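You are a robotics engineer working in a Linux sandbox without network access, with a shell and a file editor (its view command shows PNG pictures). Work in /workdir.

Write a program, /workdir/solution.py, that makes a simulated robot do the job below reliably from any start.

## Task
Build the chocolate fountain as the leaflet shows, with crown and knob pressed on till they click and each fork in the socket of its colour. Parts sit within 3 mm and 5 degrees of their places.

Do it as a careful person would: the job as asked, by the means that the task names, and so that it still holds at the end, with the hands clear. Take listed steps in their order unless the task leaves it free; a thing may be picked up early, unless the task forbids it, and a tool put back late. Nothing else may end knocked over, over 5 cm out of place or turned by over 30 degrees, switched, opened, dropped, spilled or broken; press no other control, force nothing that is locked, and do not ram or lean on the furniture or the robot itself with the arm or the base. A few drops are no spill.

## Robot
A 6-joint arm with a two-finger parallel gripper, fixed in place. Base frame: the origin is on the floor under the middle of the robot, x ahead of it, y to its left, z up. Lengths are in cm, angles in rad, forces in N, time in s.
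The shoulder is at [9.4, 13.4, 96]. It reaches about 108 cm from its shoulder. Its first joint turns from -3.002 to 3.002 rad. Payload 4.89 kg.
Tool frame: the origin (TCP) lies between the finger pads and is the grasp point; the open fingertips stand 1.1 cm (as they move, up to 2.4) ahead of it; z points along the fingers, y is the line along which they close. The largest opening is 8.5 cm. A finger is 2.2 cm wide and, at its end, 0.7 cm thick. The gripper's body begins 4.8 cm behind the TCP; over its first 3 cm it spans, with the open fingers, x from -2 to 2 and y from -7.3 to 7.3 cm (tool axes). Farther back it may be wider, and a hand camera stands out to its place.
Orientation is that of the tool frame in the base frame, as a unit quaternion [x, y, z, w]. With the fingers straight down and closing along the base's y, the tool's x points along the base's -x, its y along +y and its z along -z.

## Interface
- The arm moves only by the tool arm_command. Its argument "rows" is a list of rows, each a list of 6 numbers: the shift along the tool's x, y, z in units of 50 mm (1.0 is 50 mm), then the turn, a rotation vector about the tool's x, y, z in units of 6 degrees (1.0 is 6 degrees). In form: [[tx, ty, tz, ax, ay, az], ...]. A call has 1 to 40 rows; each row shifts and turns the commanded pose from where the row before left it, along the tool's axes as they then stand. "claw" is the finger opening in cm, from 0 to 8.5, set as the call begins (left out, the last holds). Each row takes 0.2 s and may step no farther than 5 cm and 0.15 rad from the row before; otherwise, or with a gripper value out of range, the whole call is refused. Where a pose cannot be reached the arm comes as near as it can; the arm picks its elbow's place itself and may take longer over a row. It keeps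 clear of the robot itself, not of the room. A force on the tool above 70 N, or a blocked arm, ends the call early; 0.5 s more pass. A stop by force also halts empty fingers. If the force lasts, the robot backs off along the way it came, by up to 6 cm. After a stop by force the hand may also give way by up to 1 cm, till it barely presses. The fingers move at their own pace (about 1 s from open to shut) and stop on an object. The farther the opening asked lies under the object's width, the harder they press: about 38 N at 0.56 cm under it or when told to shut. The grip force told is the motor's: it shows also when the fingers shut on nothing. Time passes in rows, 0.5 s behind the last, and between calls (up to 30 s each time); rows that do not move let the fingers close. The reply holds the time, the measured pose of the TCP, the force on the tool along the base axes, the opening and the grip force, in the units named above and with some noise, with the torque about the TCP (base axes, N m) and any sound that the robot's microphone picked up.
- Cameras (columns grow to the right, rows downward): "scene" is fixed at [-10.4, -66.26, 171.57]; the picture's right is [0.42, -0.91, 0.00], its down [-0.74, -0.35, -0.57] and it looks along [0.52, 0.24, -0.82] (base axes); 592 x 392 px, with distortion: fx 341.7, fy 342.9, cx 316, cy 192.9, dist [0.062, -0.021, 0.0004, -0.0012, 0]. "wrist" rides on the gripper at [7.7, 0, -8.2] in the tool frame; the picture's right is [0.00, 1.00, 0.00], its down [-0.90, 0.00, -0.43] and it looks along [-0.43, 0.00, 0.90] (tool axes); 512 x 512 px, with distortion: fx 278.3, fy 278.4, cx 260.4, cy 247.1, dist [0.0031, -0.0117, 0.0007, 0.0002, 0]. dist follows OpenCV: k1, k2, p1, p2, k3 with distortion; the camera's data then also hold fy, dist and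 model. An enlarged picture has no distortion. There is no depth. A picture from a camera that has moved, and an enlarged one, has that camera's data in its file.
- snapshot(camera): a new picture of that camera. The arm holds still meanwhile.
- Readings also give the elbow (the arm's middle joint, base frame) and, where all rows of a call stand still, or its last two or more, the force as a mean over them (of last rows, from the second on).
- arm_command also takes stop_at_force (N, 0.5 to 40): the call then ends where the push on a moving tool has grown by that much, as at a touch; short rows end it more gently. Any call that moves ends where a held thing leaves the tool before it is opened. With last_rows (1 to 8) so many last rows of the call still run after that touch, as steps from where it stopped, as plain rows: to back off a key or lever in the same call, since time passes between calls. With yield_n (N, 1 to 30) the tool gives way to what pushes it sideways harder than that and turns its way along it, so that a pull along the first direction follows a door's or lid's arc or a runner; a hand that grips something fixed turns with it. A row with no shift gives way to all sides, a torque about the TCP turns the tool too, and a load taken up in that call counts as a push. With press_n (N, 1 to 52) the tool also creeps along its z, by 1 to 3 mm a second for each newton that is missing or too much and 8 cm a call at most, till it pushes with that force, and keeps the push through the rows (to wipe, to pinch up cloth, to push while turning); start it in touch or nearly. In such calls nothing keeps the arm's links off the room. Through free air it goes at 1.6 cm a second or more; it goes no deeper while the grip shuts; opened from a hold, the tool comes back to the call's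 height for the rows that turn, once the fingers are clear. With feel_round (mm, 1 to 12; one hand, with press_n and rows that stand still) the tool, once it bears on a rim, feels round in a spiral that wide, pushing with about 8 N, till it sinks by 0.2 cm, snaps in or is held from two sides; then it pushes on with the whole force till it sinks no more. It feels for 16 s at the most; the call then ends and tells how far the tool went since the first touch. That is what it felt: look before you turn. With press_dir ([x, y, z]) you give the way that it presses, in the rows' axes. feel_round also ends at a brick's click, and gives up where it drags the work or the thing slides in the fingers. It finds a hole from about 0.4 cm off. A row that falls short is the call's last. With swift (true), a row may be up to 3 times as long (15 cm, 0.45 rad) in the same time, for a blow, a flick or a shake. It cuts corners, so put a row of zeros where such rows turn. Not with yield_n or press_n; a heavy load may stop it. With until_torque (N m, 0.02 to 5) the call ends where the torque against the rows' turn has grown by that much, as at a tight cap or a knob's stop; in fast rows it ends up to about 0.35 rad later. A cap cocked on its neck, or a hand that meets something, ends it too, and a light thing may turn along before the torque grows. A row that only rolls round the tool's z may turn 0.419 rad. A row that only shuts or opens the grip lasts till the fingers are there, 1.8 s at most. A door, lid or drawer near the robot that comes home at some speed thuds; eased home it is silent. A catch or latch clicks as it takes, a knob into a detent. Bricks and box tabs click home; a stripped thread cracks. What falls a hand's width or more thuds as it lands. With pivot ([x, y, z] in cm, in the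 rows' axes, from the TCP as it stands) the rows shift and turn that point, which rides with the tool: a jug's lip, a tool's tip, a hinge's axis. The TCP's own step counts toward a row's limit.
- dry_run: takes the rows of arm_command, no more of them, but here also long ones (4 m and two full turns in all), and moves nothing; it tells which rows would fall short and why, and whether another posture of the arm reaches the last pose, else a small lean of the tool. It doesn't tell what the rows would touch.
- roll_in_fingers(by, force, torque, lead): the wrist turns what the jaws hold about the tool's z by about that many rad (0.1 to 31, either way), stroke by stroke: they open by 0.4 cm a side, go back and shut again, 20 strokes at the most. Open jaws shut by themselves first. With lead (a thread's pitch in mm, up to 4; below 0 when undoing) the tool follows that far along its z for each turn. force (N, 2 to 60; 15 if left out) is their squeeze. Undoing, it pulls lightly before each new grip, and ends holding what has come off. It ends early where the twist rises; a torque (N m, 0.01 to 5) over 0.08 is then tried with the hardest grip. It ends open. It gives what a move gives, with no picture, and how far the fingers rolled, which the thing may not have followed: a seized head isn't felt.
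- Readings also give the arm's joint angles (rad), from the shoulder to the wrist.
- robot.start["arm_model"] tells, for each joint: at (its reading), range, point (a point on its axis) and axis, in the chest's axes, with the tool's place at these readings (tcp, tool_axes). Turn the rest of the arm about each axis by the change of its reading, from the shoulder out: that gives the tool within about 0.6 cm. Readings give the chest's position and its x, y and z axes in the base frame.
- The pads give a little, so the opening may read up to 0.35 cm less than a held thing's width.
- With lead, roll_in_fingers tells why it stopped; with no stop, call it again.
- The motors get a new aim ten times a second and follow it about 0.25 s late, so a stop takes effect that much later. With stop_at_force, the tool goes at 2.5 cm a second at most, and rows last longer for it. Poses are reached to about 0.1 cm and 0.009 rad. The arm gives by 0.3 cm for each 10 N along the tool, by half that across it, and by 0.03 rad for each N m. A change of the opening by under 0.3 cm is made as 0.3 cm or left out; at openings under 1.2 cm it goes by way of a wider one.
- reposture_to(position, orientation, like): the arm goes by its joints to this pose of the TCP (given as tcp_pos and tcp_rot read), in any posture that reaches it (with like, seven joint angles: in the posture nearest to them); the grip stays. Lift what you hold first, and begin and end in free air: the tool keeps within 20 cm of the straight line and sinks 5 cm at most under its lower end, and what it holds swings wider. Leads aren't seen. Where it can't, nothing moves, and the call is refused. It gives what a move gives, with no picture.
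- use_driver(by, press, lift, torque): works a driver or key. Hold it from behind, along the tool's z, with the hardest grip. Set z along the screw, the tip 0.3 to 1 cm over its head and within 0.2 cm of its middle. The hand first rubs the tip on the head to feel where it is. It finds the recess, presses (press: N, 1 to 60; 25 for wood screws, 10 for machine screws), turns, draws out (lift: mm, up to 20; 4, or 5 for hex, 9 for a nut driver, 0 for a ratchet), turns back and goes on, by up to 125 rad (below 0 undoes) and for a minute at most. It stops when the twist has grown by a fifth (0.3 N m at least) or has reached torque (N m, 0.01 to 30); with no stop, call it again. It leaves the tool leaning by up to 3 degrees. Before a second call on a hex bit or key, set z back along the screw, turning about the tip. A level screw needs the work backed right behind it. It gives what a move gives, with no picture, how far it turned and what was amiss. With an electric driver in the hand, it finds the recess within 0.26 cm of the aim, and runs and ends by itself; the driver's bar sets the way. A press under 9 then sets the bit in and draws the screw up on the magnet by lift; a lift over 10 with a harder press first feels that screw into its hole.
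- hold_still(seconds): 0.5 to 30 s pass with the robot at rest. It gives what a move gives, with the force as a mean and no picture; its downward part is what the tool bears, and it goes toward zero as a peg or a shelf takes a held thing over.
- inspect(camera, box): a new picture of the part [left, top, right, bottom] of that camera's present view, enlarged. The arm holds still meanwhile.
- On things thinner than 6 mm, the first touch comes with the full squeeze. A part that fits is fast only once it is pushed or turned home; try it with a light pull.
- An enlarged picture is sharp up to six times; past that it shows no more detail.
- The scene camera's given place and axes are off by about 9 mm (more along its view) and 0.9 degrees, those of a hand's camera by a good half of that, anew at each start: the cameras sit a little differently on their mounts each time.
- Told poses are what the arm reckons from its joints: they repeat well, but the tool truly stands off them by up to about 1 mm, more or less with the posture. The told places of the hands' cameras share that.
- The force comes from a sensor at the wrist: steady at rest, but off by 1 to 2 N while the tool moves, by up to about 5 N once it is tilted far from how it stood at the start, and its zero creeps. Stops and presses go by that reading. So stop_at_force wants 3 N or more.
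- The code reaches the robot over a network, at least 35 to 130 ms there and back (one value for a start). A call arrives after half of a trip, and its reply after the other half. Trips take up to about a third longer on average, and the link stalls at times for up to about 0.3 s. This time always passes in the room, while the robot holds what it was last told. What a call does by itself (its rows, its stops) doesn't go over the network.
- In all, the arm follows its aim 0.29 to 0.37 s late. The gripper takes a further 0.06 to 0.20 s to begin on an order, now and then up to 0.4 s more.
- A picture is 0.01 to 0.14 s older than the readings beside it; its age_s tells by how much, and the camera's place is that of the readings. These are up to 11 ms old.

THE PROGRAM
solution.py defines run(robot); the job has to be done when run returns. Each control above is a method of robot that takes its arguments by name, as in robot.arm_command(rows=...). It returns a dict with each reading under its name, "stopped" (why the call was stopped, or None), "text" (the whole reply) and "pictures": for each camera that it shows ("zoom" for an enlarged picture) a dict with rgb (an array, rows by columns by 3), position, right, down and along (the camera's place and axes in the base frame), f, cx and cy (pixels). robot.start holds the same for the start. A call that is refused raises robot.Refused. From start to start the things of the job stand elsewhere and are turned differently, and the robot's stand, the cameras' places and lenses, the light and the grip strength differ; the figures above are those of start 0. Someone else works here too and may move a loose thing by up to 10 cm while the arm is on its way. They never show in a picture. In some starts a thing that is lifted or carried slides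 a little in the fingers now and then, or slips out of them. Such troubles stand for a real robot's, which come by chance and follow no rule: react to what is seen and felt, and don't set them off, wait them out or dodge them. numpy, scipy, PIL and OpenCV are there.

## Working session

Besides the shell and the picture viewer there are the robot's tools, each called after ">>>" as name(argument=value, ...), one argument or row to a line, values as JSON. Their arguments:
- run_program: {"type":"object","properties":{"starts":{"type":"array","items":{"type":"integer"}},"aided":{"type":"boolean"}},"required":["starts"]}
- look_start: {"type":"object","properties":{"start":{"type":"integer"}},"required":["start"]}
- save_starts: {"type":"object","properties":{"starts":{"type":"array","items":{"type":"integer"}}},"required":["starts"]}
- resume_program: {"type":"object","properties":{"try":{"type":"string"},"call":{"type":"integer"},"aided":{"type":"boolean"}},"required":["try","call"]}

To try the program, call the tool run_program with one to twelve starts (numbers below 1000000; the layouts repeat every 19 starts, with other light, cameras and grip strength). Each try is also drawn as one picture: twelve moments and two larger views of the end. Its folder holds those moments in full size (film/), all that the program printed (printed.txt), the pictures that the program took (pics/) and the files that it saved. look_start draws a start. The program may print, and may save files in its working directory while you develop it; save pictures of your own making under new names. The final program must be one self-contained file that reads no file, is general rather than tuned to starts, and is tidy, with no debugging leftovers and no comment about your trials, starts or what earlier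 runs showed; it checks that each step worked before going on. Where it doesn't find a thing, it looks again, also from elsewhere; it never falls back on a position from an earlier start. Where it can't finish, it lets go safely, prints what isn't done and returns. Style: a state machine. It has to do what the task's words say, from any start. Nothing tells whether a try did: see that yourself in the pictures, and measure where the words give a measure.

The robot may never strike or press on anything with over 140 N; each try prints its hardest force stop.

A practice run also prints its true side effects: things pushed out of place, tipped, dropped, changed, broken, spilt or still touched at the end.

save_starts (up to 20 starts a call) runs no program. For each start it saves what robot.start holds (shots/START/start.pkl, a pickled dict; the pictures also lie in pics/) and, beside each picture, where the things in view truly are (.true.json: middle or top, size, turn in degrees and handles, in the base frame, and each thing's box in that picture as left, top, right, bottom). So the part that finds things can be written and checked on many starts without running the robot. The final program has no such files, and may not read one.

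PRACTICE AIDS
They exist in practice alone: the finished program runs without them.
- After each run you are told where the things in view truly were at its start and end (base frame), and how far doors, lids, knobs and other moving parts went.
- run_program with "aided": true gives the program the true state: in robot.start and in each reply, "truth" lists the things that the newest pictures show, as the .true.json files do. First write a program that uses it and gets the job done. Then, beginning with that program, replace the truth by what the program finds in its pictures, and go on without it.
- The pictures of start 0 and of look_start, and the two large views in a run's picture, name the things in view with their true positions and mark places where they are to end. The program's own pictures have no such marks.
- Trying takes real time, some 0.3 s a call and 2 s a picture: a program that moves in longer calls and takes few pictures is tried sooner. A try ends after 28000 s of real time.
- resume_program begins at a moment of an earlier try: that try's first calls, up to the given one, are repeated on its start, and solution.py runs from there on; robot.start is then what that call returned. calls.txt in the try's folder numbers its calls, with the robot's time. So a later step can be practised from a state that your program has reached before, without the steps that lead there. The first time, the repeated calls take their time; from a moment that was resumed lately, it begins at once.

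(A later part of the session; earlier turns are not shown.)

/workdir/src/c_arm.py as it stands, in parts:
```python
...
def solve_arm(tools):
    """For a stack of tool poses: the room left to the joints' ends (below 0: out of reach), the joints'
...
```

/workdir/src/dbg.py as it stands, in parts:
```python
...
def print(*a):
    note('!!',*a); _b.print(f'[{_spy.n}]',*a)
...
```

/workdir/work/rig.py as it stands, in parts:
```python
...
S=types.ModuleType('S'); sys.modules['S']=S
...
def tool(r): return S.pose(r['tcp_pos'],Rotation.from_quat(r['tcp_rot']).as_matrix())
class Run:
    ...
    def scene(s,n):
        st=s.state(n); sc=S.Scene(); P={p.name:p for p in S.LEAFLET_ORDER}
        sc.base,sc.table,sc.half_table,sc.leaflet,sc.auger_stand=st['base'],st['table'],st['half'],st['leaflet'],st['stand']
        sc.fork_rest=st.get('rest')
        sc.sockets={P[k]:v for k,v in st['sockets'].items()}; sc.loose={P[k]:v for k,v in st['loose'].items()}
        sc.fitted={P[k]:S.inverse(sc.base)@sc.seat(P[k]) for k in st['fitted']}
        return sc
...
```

View /workdir/runs/029_start127/film.png

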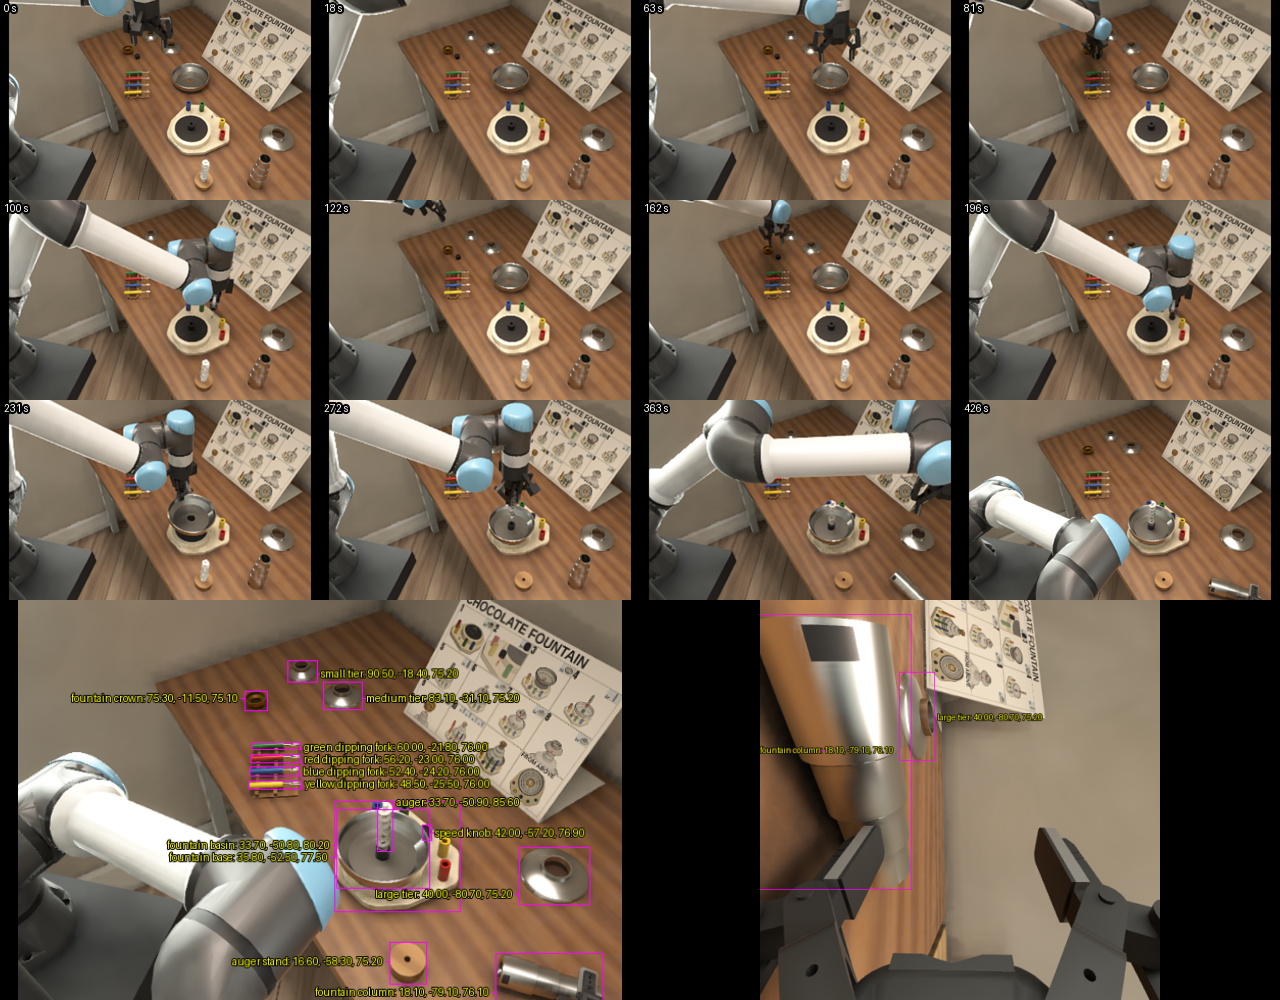

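```bash
cd /workdir && sed -n '205,224p' runs/029_start127/calls.txt | cut -c1-260; cat work/rig.py; cat src/dbg.py
```

```text
205 359.7 s inspect
206 363.1 s dry_run
207 371.8 s arm_command
208 372.7 s arm_command
209 374.2 s arm_command
210 374.2 s inspect
211 375.4 s dry_run
212 375.4 s dry_run
213 375.6 s dry_run
214 377.0 s arm_command
215 383.1 s arm_command
216 383.2 s inspect
217 386.2 s arm_command
218 388.3 s hold_still
219 390.4 s arm_command
220 391.4 s arm_command
221 392.9 s arm_command
222 395.0 s hold_still
223 396.1 s arm_command
224 398.2 s hold_still
"""offline access to runs of the state machine"""
import pickle,glob,os,json,cv2,numpy as np,types,sys,math
from scipy.spatial.transform import Rotation
S=types.ModuleType('S'); sys.modules['S']=S
exec(compile(''.join(open(f'/workdir/src/{n}.py').read() for n in 'a_head b_shapes b_things c_arm d_vision e_search f_plan g_job'.split()),'S','exec'),S.__dict__)
def pic(f):
    d=json.load(open(f[:-4]+'.json')); d['rgb']=cv2.imread(f)[...,::-1].copy(); return d
def tool(r): return S.pose(r['tcp_pos'],Rotation.from_quat(r['tcp_rot']).as_matrix())
class Run:
    def __init__(s,run):
        run=s.dir=run if '/' in run else 'runs/'+run
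        s.L=pickle.load(open(f'{run}/log.pkl','rb')); s.states=pickle.load(open(f'{run}/states.pkl','rb'))
        fs=sorted((f for f in glob.glob(f'{run}/pics/*.png') if not os.path.basename(f).startswith('000')),key=lambda f:int(os.path.basename(f).split('_')[0]))
        s.shots=[];last=None;truth={}
        for l in s.L:
            if 'tcp_pos' in l: last=l
            truth={**truth,**{t['name']:t for t in l.get('truth',[])}}
            if l['call'] in('snapshot','inspect'): s.shots.append(dict(tag=l['tag'],n=l['n'],reading=last,truth=truth,args=l['args']))
        assert len(s.shots)==len(fs),(len(s.shots),len(fs))
        for o,f in zip(s.shots,fs): o['file']=f
        d=pic(f'{run}/pics/000_wrist.png')
        s.camera=S.Camera(types.SimpleNamespace(start={'pictures':{'wrist':d}}),types.SimpleNamespace(tool=s.states[0]['aim'],width=8.5))
        s.camera.mount=s.states[-1]['mount']
    def told(s): s.camera.mount=s.states[0]['mount']
    def picture(s,o):
        if isinstance(o,int): o=next(x for x in s.shots if x['n']==o)
        return S.Picture(s.camera,pic(o['file']),tool(o['reading']),o['reading']['width'])
    def tagged(s,tag): return [o for o in s.shots if o['tag'].startswith(tag)]
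    def state(s,n): return [x for x in s.states if x['n']<=n][-1]
    def scene(s,n):
        st=s.state(n); sc=S.Scene(); P={p.name:p for p in S.LEAFLET_ORDER}
        sc.base,sc.table,sc.half_table,sc.leaflet,sc.auger_stand=st['base'],st['table'],st['half'],st['leaflet'],st['stand']
        sc.fork_rest=st.get('rest')
        sc.sockets={P[k]:v for k,v in st['sockets'].items()}; sc.loose={P[k]:v for k,v in st['loose'].items()}
        sc.fitted={P[k]:S.inverse(sc.base)@sc.seat(P[k]) for k in st['fitted']}
        return sc
PART={p.name:p for p in S.LEAFLET_ORDER}
def draw(p,shapes,at,others=(),im=None,col=(255,0,255)):
    im=p.rgb.copy() if im is None else im
    pts,_=p.outline(shapes,at,others)
    for u,v in p.project(S.apply(at,pts)): cv2.circle(im,(int(round(u)),int(round(v))),1,col,-1)
    return im
def save(ims,out='/tmp/t.png',cols=4,size=400):
    o=[]
    for im in ims:
        h,w=im.shape[:2]; k=size/max(h,w); c=np.zeros((size,size,3),np.uint8); r=cv2.resize(im,(int(w*k),int(h*k)),interpolation=cv2.INTER_AREA); c[:r.shape[0],:r.shape[1]]=r if r.ndim==3 else r[...,None]; o.append(c)
    cols=min(cols,len(o))
    while len(o)%cols: o.append(o[0]*0)
    cv2.imwrite(out,np.vstack([np.hstack(o[i:i+cols]) for i in range(0,len(o),cols)])[...,::-1])
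def untone(t):
    g=t[...,2]-(t[...,0]+t[...,1])/3
    return np.clip(np.exp(np.dstack([g+t[...,0],g,g+t[...,1]]))-8,0,255).astype(np.uint8)

# ---------------------------------------------------------------- development only
import pickle as _pickle, time as _time, traceback as _tb, builtins as _b
class _Spy:
    def __init__(s,robot):
        s._r=robot; s.start=robot.start; s.Refused=robot.Refused; s.log=[]; s.n=0; s.truth={t['name']:t for t in robot.start.get('truth',[])}; s.t=0; s.tag=''
    def __getattr__(s,name):
        def call(**k):
            s.n+=1; rep=getattr(s._r,name)(**k)
            s.truth.update({t['name']:t for t in rep.get('truth',[])}); s.t=rep.get('t',s.t)
            s.log.append(dict(n=s.n,call=name,tag=s.tag,args={a:b for a,b in k.items() if a!='rows'},rows=len(k.get('rows',[])),**{a:b for a,b in rep.items() if a not in('pictures',)}))
            if rep.get('stopped') and name!='dry_run': note('    stop',rep['stopped'][:60],np.array(rep['tcp_pos']),np.array(rep['wrist_force']),rep['width'],rep.get('heard',''))
            elif rep.get('heard'): note('    heard',rep['heard'])
            if 'would fall short' in rep: note('    dry',rep['would fall short'][:120])
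            return rep
        return call
_file=open('log.txt','w',buffering=1); _states=[]
def note(*a):
    _b.print(f'[{_spy.n} {_spy.t:.0f}s]',*[np.round(x,2).tolist() if isinstance(x,np.ndarray) else round(float(x),2) if isinstance(x,float) else x for x in a],file=_file)
def print(*a):
    note('!!',*a); _b.print(f'[{_spy.n}]',*a)
def _true(part):
    return next((t for n,t in _spy.truth.items() if n.replace('fountain ','').replace('dipping ','').replace('speed ','')==part.name),None)
def _err(part,at):
    t=_true(part)
    return '' if t is None or at is None else f"err {np.round(part.middle(at)-t['centre'],2).tolist()} tilt {t['tilt']}"
def _wrap_state(name):
    f=getattr(Job,name)
    def g(s):
        _spy.tag=name+' '+(s.part.name if s.part else ''); note(_spy.tag.upper(),'cpu',round(_time.process_time()))
        _states.append(dict(n=_spy.n,state=name,part=s.part and s.part.name,mount=s.camera.mount,base=s.scene.base,held=s.held,loose={p.name:a for p,a in s.scene.loose.items()},fitted=[p.name for p in s.scene.fitted],table=s.scene.table,half=s.scene.half_table,leaflet=s.scene.leaflet,stand=s.scene.auger_stand,rest=s.scene.fork_rest,aim=s.arm.aim,sockets={p.name:a for p,a in s.scene.sockets.items()}))
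        return f(s)
    setattr(Job,name,g)
for _s in State:
    if _s is not State.DONE: _wrap_state(_s.name.lower())
def _wrap(owner,name,say):
    f=owner[name] if isinstance(owner,dict) else getattr(owner,name)
    def g(*a,**k):
        r=f(*a,**k); say(r,*a,**k); return r
    owner.__setitem__(name,g) if isinstance(owner,dict) else setattr(owner,name,g)
def _m(label,part,m): note('  ',label,part.name,m.support,m.points,*((part.middle(m.at),round(math.degrees(slant(m.at)),1)) if m.at is not None else ()),_err(part,m.at))
_wrap(globals(),'fit_held',lambda r,p,part,e,*a,**k:(_m('held',part,r),note('     moved',part.middle(r.at)-part.middle(e))))
_wrap(globals(),'fit_resting',lambda r,ps,part,*a,**k:_m('look',part,r) if _spy.tag.split()[0] in('approach','grasp') else None)
_wrap(globals(),'search',lambda r,v,part,*a,**k:_m('search'+' fallen'*k['fallen'],part,r))
_wrap(Job,'fit_seated',lambda r,s,ps,part:(_m('seated',part,r),note('     off',part.middle(r.at)-part.middle(s.scene.seat(part)))))
_wrap(globals(),'fit_any_way',lambda r,ps,part,*a:_m('examined',part,r))
_wrap(globals(),'fit_stuck',lambda r,ps,part,*a:_m('stuck',part,r))
_wrap(Job,'make_plan',lambda r,s:note('   plan',s.plan.fits,s.plan.cost,'tilt',round(math.degrees(math.pi-slant(s.grasp_pose()))),'roll',solve_arm([s.grasp_pose(),s.plan.end@inverse(s.plan.held)])[1][:,5],'spin',round(math.degrees(turn_between(s.scene.base,s.plan.end)[2]))))
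_wrap(Job,'lower',lambda r,s,goal:note('   lowered',r,s.arm.tool[:3,3]-goal[:3,3],s.arm.width))
_wrap(Scene,'survey_furniture',lambda r,s,p:note('   table',s.table[:2,3],s.half_table,s.leaflet[:3,3],'base',s.base[:2,3],math.degrees(bearing(s.base[:3,0]))))
_wrap(globals(),'sight_base',lambda r,*a:note('   base',r.support,r.points))
_wrap(Job,'set_down',lambda r,s:note('   let go at slant',math.degrees(slant(s.plan.end))))
DROP=[]
#DROP#
_rng=np.random.default_rng(); _travel=Arm.travel; _carry=Job.carry
def _dropping_carry(s):
    todo=[d for d in DROP if d[0]==s.part.name]
    if not todo: return _carry(s)
    DROP.remove(todo[0]); _,height,tilt=todo[0]; arm=s.arm
    s.lift_clear(height)
    mid=s.part.middle(arm.aim@s.held)
    az=azimuth(mid)
    for t,ax in [(tilt*k,ax) for k in (1,-1,.5,0) for ax in (arm.aim[:3,1],level(az+1.57),level(az+.8),level(az+2.4),level(az))]:
        goal=pose(mid)@pose(rotation=turn(ax*t))@pose(-mid)@arm.aim
        path=straight(arm.aim,goal,3)
        if solve_arm(path)[0].min()>0 and s.room().arm_gaps(path,hand_balls(arm.width)).min()>0.5 and arm.reaches(path): break
    arm.travel(path); arm.set_fingers(min(8.5,arm.width+2)); arm.wait(0.5); arm.rise(8); arm.set_fingers(0); arm.rise(-3)
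    note('   test drop',height,t)
    raise Trouble('TEST DROP')
Job.carry=_dropping_carry
_run=run
def run(robot):
    global _spy
    _spy=_Spy(robot)
    try: _run(_spy)
    except BaseException:
        _tb.print_exc(file=_file); raise
    finally:
        _pickle.dump(_spy.log,open('log.pkl','wb')); _pickle.dump(_states,open('states.pkl','wb')); note('cpu',_time.process_time(),'MB',__import__('resource').getrusage(0).ru_maxrss//1024)
```

```bash
cd /workdir && cat > /tmp/a.py <<'E'
import sys; sys.path.insert(0,'work')
from rig import *
np.set_printoptions(precision=2,suppress=True,linewidth=200)
R=Run('029_start127')
for l in R.L:
    if 207<=l['n']<=222:
        if 'tcp_pos' in l:
            T=tool(l); room,j,_=S.solve_arm([T])
            print(l['n'],l['call'],l['rows'],np.array(l['tcp_pos']),'z',T[:3,2],'J',np.array(l['joint angles']),'mine',j[0],room, l['args'])
        else: print(l['n'],l['call'],l.get('text','')[:400])
print([l for l in R.L if l['n']==217][0]['text'])
sc=R.scene(212); print(sc.table,sc.half_table); print(sc.loose[S.COLUMN])
E
python /tmp/a.py
```

```text
207 arm_command 40 [ 15.36 -81.75  86.87] z [ 0.22  0.3  -0.93] J [-1.68  1.18  0.    0.38  1.23  1.38 -2.63] mine [-1.68  1.18  0.37  1.23  1.38 -2.63] [0.12] {}
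208 arm_command 1 [ 15.35 -81.74  86.87] z [ 0.22  0.29 -0.93] J [-1.68  1.18  0.    0.38  1.23  1.38 -2.63] mine [-1.68  1.18  0.38  1.23  1.38 -2.63] [0.13] {}
209 arm_command 2 [ 15.35 -81.74  86.87] z [ 0.22  0.29 -0.93] J [-1.68  1.18  0.    0.38  1.23  1.38 -2.63] mine [-1.68  1.18  0.38  1.23  1.38 -2.63] [0.13] {'claw': 6.0}
210 inspect 2.09 times; it has an f, cx and cy of its own
211 dry_run would fall short: row 29 (row 29: the arm would meet the robot's body; short by 5.2 cm and 0.175 rad; another posture of the arm reaches the last pose)
212 dry_run would fall short: row 24, 25 (row 24: the arm would meet the robot's body; short by 1.1 cm and 0.07 rad; another posture of the arm reaches the last pose)
213 dry_run every row is in reach
214 arm_command 2 [ 15.35 -81.74  86.87] z [ 0.22  0.29 -0.93] J [-1.68  1.18  0.    0.38  1.23  1.38 -2.63] mine [-1.68  1.18  0.38  1.23  1.38 -2.63] [0.13] {'claw': 5.26}
215 arm_command 27 [ 15.11 -81.28  81.76] z [ 0.5   0.33 -0.8 ] J [-1.76  1.25  0.    0.41  1.18  1.12  0.27] mine [-1.76  1.25  0.41  1.18  1.12  0.27] [0.11] {}
216 inspect 1.61 times; it has an f, cx and cy of its own
217 arm_command 17 [ 14.35 -81.65  80.72] z [ 0.99 -0.14 -0.02] J [-1.94  1.35  0.    0.6   0.46  0.23 -1.42] mine [-1.94  1.34  0.6   0.46  0.23 -1.41] [-0.07] {}
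218 hold_still 0 [ 14.38 -81.54  80.74] z [ 0.99 -0.13 -0.02] J [-1.94  1.35  0.    0.59  0.44  0.23 -1.43] mine [-1.94  1.35  0.59  0.43  0.23 -1.43] [-0.07] {'seconds': 1.5}
219 arm_command 2 [ 14.4  -81.53  80.82] z [ 0.99 -0.13 -0.01] J [-1.94  1.36  0.    0.58  0.42  0.23 -1.44] mine [-1.94  1.36  0.58  0.42  0.23 -1.44] [-0.07] {'claw': 6.77}
220 arm_command 2 [ 14.4  -81.53  80.82] z [ 0.99 -0.13 -0.01] J [-1.94  1.36  0.    0.58  0.42  0.23 -1.44] mine [-1.94  1.36  0.58  0.42  0.23 -1.44] [-0.07] {}
221 arm_command 2 [ 14.73 -81.59  81.27] z [ 0.99 -0.13 -0.01] J [-1.93  1.35  0.    0.57  0.41  0.23 -1.45] mine [-1.93  1.35  0.57  0.41  0.23 -1.45] [-0.07] {'claw': 8.5}
222 hold_still 0 [ 14.73 -81.59  81.27] z [ 0.99 -0.13 -0.01] J [-1.93  1.35  0.    0.57  0.41  0.23 -1.45] mine [-1.93  1.35  0.57  0.41  0.23 -1.45] [-0.07] {'seconds': 1.5}
t: 386.2
tcp_pos: [14.35, -81.65, 80.72]
tcp_rot: [0.556, 0.447, 0.479, 0.511]
wrist_force: [-4.5, -2.1, 1.5]
moment: [0.05, 0.09, 0.39]
width: 5.27
finger_force: 0.1
joint angles: [-1.936, 1.346, 0.0, 0.602, 0.457, 0.227, -1.417]
elbow: [-8.1, -38.89, 105.48]
out of reach, approached as far as the arm can: row 12 (row 12: joint 3 at its end (1 is at the shoulder); short by 0.2 cm and 0.122 rad)
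joints allow a turn about the tool's z of: [4.538, -1.571]
chest position: [-0.03, -0.02, 96.0]
chest axes: [[1.0, 0.0, 0.0], [0.0, 1.0, 0.0], [0.0, 0.0, 1.0]]
stops so far: 1, the hardest at 70 N
stopped in row 12: the force on the tool passed its limit at 70 N (the readings are from after the stop); the commanded pose is now the measured one
[[  0.71   0.71   0.    52.07]
 [ -0.71   0.71   0.   -57.91]
 [  0.     0.     1.    74.  ]
 [  0.     0.     0.     1.  ]] [35.27 70.99]
[[  0.74  -0.3   -0.6   21.66]
 [ -0.59   0.14  -0.8  -73.36]
 [  0.33   0.94  -0.08  76.72]
 [  0.     0.     0.     1.  ]]
```

```bash
cd /workdir && cat src/e_search.py
```

```text
# ---------------------------------------------------------------- searching the table

WORKPLACE = (55.0, -45.0), 70.0
LEAFLET_SIZE, LEAFLET_LEAN = np.array([1.6, 43.0, 33.0]), 0.6


class TopView:
    """Pictures laid onto level planes and blended: a map of a square of the table. A screen's corners mark
    something that is left out of each picture."""

    CELL = 0.25
    MOST_LAYERS = 5  # that are kept in memory

    def __init__(self, pictures, middle, reach, screen=None):
        self.pictures, self.layers = pictures, {}
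        self.masks = [picture.free if screen is None else picture.without(picture.free, screen) for picture in pictures]
        steps = np.arange(-reach, reach, self.CELL)
        self.spots = np.dstack(np.meshgrid(middle[0] + steps, middle[1] + steps, [TABLE])).astype(np.float32)

    def layer(self, height):
        """The edge field and the tones on the plane that high over the table."""
        if height not in self.layers:
            if len(self.layers) == self.MOST_LAYERS:
                del self.layers[next(iter(self.layers))]
            points, edges, tone, total = self.spots + np.float32(UP * height), 0, 0, 1e-3
            for picture, mask in zip(self.pictures, self.masks):
                pixels = picture.project(points)
                steep = np.maximum(unit(np.float32(picture.eye) - points)[..., 2], 0)
                weight = (sample(mask, pixels) * steep ** 4)[..., None]
                edges += weight * edge_field(sample(picture.shades, pixels), 0.25)
                tone += weight * picture.tones(pixels)
                total += weight
            self.layers[height] = edges / total, tone / total
        return self.layers[height]

    def gather(self, points, weights, maps):
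        """For each spot, the mean of weights times maps(layer) at the points, counted from that spot."""
        half = int(np.abs(points[:, :2]).max() / self.CELL) + 2
        heights, total = np.round((points[:, 2] - TABLE) * 2) / 2, 0
        for height in np.unique(heights):
            kernel = np.zeros((2 * half + 1, 2 * half + 1, weights.shape[1]), np.float32)
            column, row = (np.round(points[heights == height, :2] / self.CELL).astype(int) + half).T
            np.add.at(kernel, (row, column), weights[heights == height] / len(points))
            for k, values in enumerate(maps(*self.layer(height))):
                total += cv2.filter2D(values, -1, kernel[..., k], borderType=cv2.BORDER_CONSTANT)
        return total

    def edge_match(self, points, directions):
        return self.gather(points, -doubled(directions), lambda edges, _: cv2.split(edges))

    def colour_match(self, points, colour):
        return self.gather(points, np.ones((len(points), 1)), lambda _, tone: [likeness(tone, colour)])

    def match(self, shapes, at, coloured, colour):
        """For each spot, how well shapes that rest like this fit there in outline and colour."""
        points, directions = outline(shapes, at, at[:3, 3] + [0.1, 0, 500])
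        points = apply(at, points)
        if lies(at):
            points[:, 2] = coloured[:, 2].mean()
        return self.edge_match(points, directions @ at[:3, :3].T) * (0.25 + self.colour_match(coloured, colour))

    def read(self, scores, points):
        return sample(scores, (points - self.spots[0, 0]) / self.CELL)

    def peaks(self, scores, count):
        """The best spots, as shifts from the origin, and their scores."""
        found = np.flatnonzero(scores == cv2.dilate(scores, np.ones((11, 11))))
        found = found[np.argsort(-scores.ravel()[found])[:count]]
        return [(self.spots.reshape(-1, 3)[k] * [1, 1, 0], float(scores.ravel()[k])) for k in found]


def spot_base(picture):
    """The best fit of the base in one picture: first its round housing, then the turn that suits its sockets."""
    view = TopView([picture], *WORKPLACE)
    scores = view.match(HOUSING, upright(UP * TABLE), circle(6.4, TABLE + 4.2, 24), WHITE)
    hub = view.peaks(scores, 1)[0][0] + UP * TABLE
    ring = circle(0.93, TABLE + 6, 24)
    scores = view.edge_match(ring, unit(np.cross(UP, ring)))
    scores += sum(view.colour_match(ring * [0.8, 0.8, 1], colour) for colour in COLOURS.values())
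    guesses = [upright(hub, yaw) for yaw in span(math.pi, 0.03)]
    sockets = np.array([apply(guess, [(*spot, 0) for spot in SOCKETS]) for guess in guesses])
    best = view.read(cv2.dilate(scores, np.ones((3, 3))), sockets).sum(1).argmax()
    return sight_base(picture, guesses[best], 0.8)


def sight_base(picture, guess, reach):
    """Fits the base in one picture, letting it be off in all the ways that a wrong camera mount would show."""
    middle = apply(guess, BASE_MIDDLE)
    ranges = {0: span(reach, 0.2), 1: span(reach, 0.2), 2: span(2.1, 0.7), 5: span(0.06, 0.03)}
    frame = pose(middle, towards(picture.eye - middle))
    return locate([picture], BASE, guess, frame, ranges, [1, 1, 1, 0.02, 0.02, 0.03])


def calibrate(camera, sightings, guess):
    """Corrects the camera's mount so that the sightings (picture, match) of the base agree; returns its pose."""
    marks, told = np.vstack([circle(7, 4, 6), [(*spot, 6) for spot in SOCKETS]]), camera.mount

    def poses(values):
        return guess @ upright((*values[:2], 0), values[2]), told @ nudges(values[3:])[0]

    def misfit(values):
        base, mount = poses(values)
        errors = [values[3:] / [1, 1, 1.5, 0.02, 0.02, 0.02]]
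        for picture, match in sightings:
            seen = apply(match.at, marks)
            error = picture.project(apply(base, marks), picture.tool @ mount) - picture.project(seen)
            errors.append(error.ravel() / max(1.0, 0.1 * picture.scale(seen).mean()))
        return np.concatenate(errors)

    base, camera.mount = poses(least_squares(misfit, np.zeros(9), loss="soft_l1").x)
    return base


def match_sockets(pictures, base):
    """Each fork's socket, by colour."""
    fits = [[colour_share(pictures, apply(base, circle(0.7, 5.0, 12) + [*spot, 0]), part.colour) for spot in SOCKETS]
            for part in FORKS]
    return {FORKS[row]: SOCKETS[column] for row, column in zip(*linear_sum_assignment(fits, maximize=True))}


def find_table(view, base):
    """The pose of the table's top, x pointing away from the robot, and half its depth and length."""
    redness = cv2.blur(view.layer(0.0)[1][..., 0], (5, 5))
    wood = np.median(view.read(redness, apply(base, circle(14, 0, 60) + BASE_MIDDLE)[None]))
    mask = cv2.morphologyEx(np.uint8(redness > wood - 0.07), cv2.MORPH_OPEN, np.ones((25, 25)))
    pieces = cv2.findContours(mask, cv2.RETR_EXTERNAL, cv2.CHAIN_APPROX_SIMPLE)[0]
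    areas = [cv2.contourArea(piece) for piece in pieces]
    border = np.vstack([piece for piece, area in zip(pieces, areas) if area > 0.2 * max(areas)])
    corners = cv2.boxPoints(cv2.minAreaRect(border)) * view.CELL + view.spots[0, 0, :2]
    middle = np.array([*corners.mean(0), TABLE])
    depth, length = sorted([corners[1] - corners[0], corners[2] - corners[1]], key=np.linalg.norm)
    depth *= np.sign(depth @ (middle - SHOULDER)[:2])
    return upright(middle, bearing(depth)), np.linalg.norm([depth, length], axis=1) / 2


def find_leaflet(view, heading):
    """The pose of the leaflet's middle, from its lower edge: white paper with wood before it and beside it."""
    across, beside, candidates = span(20, 1.0), [-24, -23, -22, 22, 23, 24], []
    for yaw in heading + span(0.3, 0.03):
        at = upright(UP * TABLE, yaw)
        edge, paper, before, flanks = (apply(at, [(x, y, 0) for x in depths for y in sides]) for depths, sides in
                                       (([0], across), ([0.75, 2], across), ([-1, -2], across), ([0.5, 1.5], beside)))
        scores = view.edge_match(edge, np.tile(at[:3, 1], (len(edge), 1))) + view.colour_match(paper, WHITE)
        scores -= view.colour_match(before, WHITE) + view.colour_match(flanks, WHITE) / 2
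        candidates += [(score, shifted(at, spot)) for spot, score in view.peaks(scores, 1)]
    lower_edge = max(candidates, key=lambda candidate: candidate[0])[1]
    return lower_edge @ pose((0.4, 0, 0), turn([0, LEAFLET_LEAN, 0])) @ pose(UP * 16.1)


def lying(part, slant_angle, clearance=0.0):
    """Poses all round of a part that lies that high over the table."""
    return [part.set_down(UP * (TABLE + clearance), turn(UP * yaw) @ turn([0, slant_angle, 0])) for yaw in HEADINGS]


def ways_laid_out(part):
    """Poses over the origin of a part that waits to be fitted. Forks lie on a rest and the auger is in a stand."""
    return lying(part, LYING, 1.35) if part in FORKS else [upright(UP * (TABLE + 0.6 * (part is AUGER)))]


def ways_fallen(part, height):
    """Groups of poses over the origin in which a part may end up on a surface of that height."""
    ends = [0.0] * part.may_stand + [math.pi] * part.may_overturn
    on_a_side = [lying(part, side, height + 0.6) for side in part.sides]
    return on_a_side + [lying(part, end, height + 0.6)[:1] for end in ends]


def fit_resting(pictures, part, guess, reach, others, free=False):
    """Fits a part that rests about like the guess. Only if it is free may its height and slant change."""
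    frame = upright(part.middle(guess), bearing(guess[:3, 2]))
    shifts = span(reach, 0.2 if free else 0.1)
    ranges, slack = {0: shifts, 1: shifts}, np.array([0.5, 0.5, 0, 0, 0, 0])
    if lies(guess):
        ranges[5], slack[5] = span(0.16, 0.08) if free and part.may_overturn else span(0.08, 0.04), 0.1
    if part is AUGER:
        spin = 3 if lies(guess) else 5
        ranges[spin], slack[spin] = HEADINGS[::9 if free else 3] - math.pi, 1.0
    if free:
        ranges[2], ranges[4], slack[2], slack[4] = span(0.9, 0.3), span(0.2, 0.1), 0.5, 0.1
        if not lies(guess) and part is not AUGER:
            ranges[3], slack[3] = span(0.2, 0.1), 0.1
    match = locate(pictures, part.shapes, guess, frame, ranges, slack, others, tries=2)
    # In a single picture a glossy part may mirror the table, but forks differ in nothing but their colour.
    if len(pictures) > 1 or part in FORKS:
        match.support *= colour_share(pictures, part.coloured(match.at), part.colour) > 0.2
    return match


def fit_fallen(pictures, part, guess, others):
    """Fits a part freely, and again from the result for as long as that gains. A fit that is largely hidden
    counts for less."""
    best = Match(guess, 0.0, 0)
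    for _ in range(1 if part.may_overturn else 4):
        match = fit_resting(pictures, part, best.at, 0.8, others, free=True)
        whole = sum(len(picture.outline(part.shapes, match.at, ())[0]) for picture in pictures)
        match.support *= min(1.0, match.points / max(0.75 * whole, 1))
        if match.support < best.support + 0.02:
            break
        best = match
    return best


def fit_any_way(pictures, part, found, others):
    """Fits a part where it was found: as it was laid out, or else in any way that it may have come to rest."""
    middle, rotations = part.middle(found), [found[:3, :3], found[:3, :3] @ turn([math.pi, 0, 0])]
    if part.may_overturn:
        rotations += [at[:3, :3] for group in ways_fallen(part, 0) for at in group[::2]]
    match = max((fit_fallen(pictures, part, part.centred(middle, rotation), others) for rotation in rotations),
                key=lambda fit: fit.support)
    if part not in FORKS:
        standing = fit_resting(pictures, part, shifted(ways_laid_out(part)[0], middle * [1, 1, 0]), 0.8, others)
        match = standing if standing.support > match.support - 0.04 else match
    return match


def fit_seated(pictures, part, seat, others):
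    ranges = {0: span(0.16, 0.08), 1: span(0.16, 0.08), 5: span(math.pi * (part is AUGER), 0.2)}
    slack = [0.1, 0.1, 0.2, 0.04, 0.04, part is AUGER]
    return locate(pictures, part.shapes, seat, seat, ranges, slack, others, tries=2)


def fit_stuck(pictures, part, seat, others):
    """Fits a part that has caught, perhaps askew, somewhere on its way down to the seat."""
    guesses = [shifted(seat, UP * height) for height in np.arange(1.0, part.entry + 1, 2.0)]
    return max((fit_resting(pictures, part, guess, 0.4, others, free=True) for guess in guesses),
               key=lambda match: match.support)


def search(view, part, rests, allowed, others, fallen):
    """The best fit of a part, among the spots that look most like one of these rests from above."""
    shapes = [*part.shapes, AUGER_STAND] if part is AUGER and not fallen else part.shapes
    candidates = [(score, shifted(at, spot)) for at in rests
                  for spot, score in view.peaks(view.match(shapes, at, part.coloured(at), part.colour) * allowed, 3)]
    best, best_merit = Match(None, 0.0, 0), 0.0
    for score, guess in sorted(candidates, key=lambda candidate: -candidate[0])[:5 if fallen else 3]:
        middle = part.middle(guess)
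        pictures = sorted((picture for picture in view.pictures if picture.shows(middle)),
                          key=lambda picture: distance(picture.eye, middle))[:3]
        if pictures and score > best_merit:
            if fallen:
                match = fit_fallen(pictures, part, guess, others)
            else:
                match = fit_resting(pictures, part, guess, 0.4, others)
            if score * match.support > best_merit:
                best, best_merit = match, score * match.support
    return best


def face_window(picture, column):
    """Turns the column's frame so that its x points through one of the three dark windows in its foot."""
    def brightness(heights):
        rings = np.array([apply(column, circle(COLUMN.radius, z, 360)) for z in heights])
        return picture.tones(picture.project(rings))[..., 2].mean(0)

    facing = circle(1, 0, 360) @ unit(apply(inverse(column), picture.eye) * [1, 1, 0])
    weight = np.maximum(facing - 0.2, 0).reshape(3, -1)
    darker = (brightness([1.3, 1.5]) - brightness([0.4, 0.6, 0.8])).reshape(3, -1)
    darker = uniform_filter1d((darker * weight).sum(0) / weight.sum(0), 37, mode="wrap")
    return spun(column, math.radians(darker.argmax()))


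def fit_held(picture, part, expected):
    """Fits a part in the fingers. The more a fit has it slid or swivelled between the pads, the better it must be."""
    tool = picture.tool
    across = unit(np.cross(tool[:3, 1], expected[:3, 2]))
    frame = pose(apply(tool, UP * (tip_reach(part.width) - 0.8)),
                 np.column_stack([across, np.cross(expected[:3, 2], across), expected[:3, 2]]))
    firm = {0: span(0.24, 0.08), 1: span(0.08, 0.08), 2: span(0.24, 0.08)}
    eased = {0: span(0.4, 0.1), 2: span(0.6, 0.12), 4: span(0.1, 0.025)}
    slid = {0: span(0.9 if part in FORKS else 0.3, 0.1), 2: np.arange(-0.3 * part.height, 0.4, 0.12),
            4: span(0.4, 0.025)}
    slack = np.array([0.15, 0.1, 0.2, 0.015, 0.03, 0.1 if part is AUGER else 0.01])
    if part.grip_radius:
        firm = {0: span(0.15, 0.15), 2: span(0.3, 0.15), 3: span(0.2, 0.02), 4: span(0.1, 0.025)}
        slid.update({0: span(0.3, 0.3), 3: span(0.3, 0.025), 4: span(0.3, 0.03)})
        slack[2:5] = 0.3, 0.1, 0.1
    fits = [locate([picture], part.shapes, expected, frame, ranges, slack, tries=3) for ranges in (firm, eased, slid)]
    merits = [(fit.support - doubt - 0.3 * slant(inverse(expected) @ fit.at)) * (fit.points > 0.7 * fits[0].points)
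              for fit, doubt in zip(fits, (0.0, 0.09, 0.14))]
    return fits[np.argmax(merits)]
```

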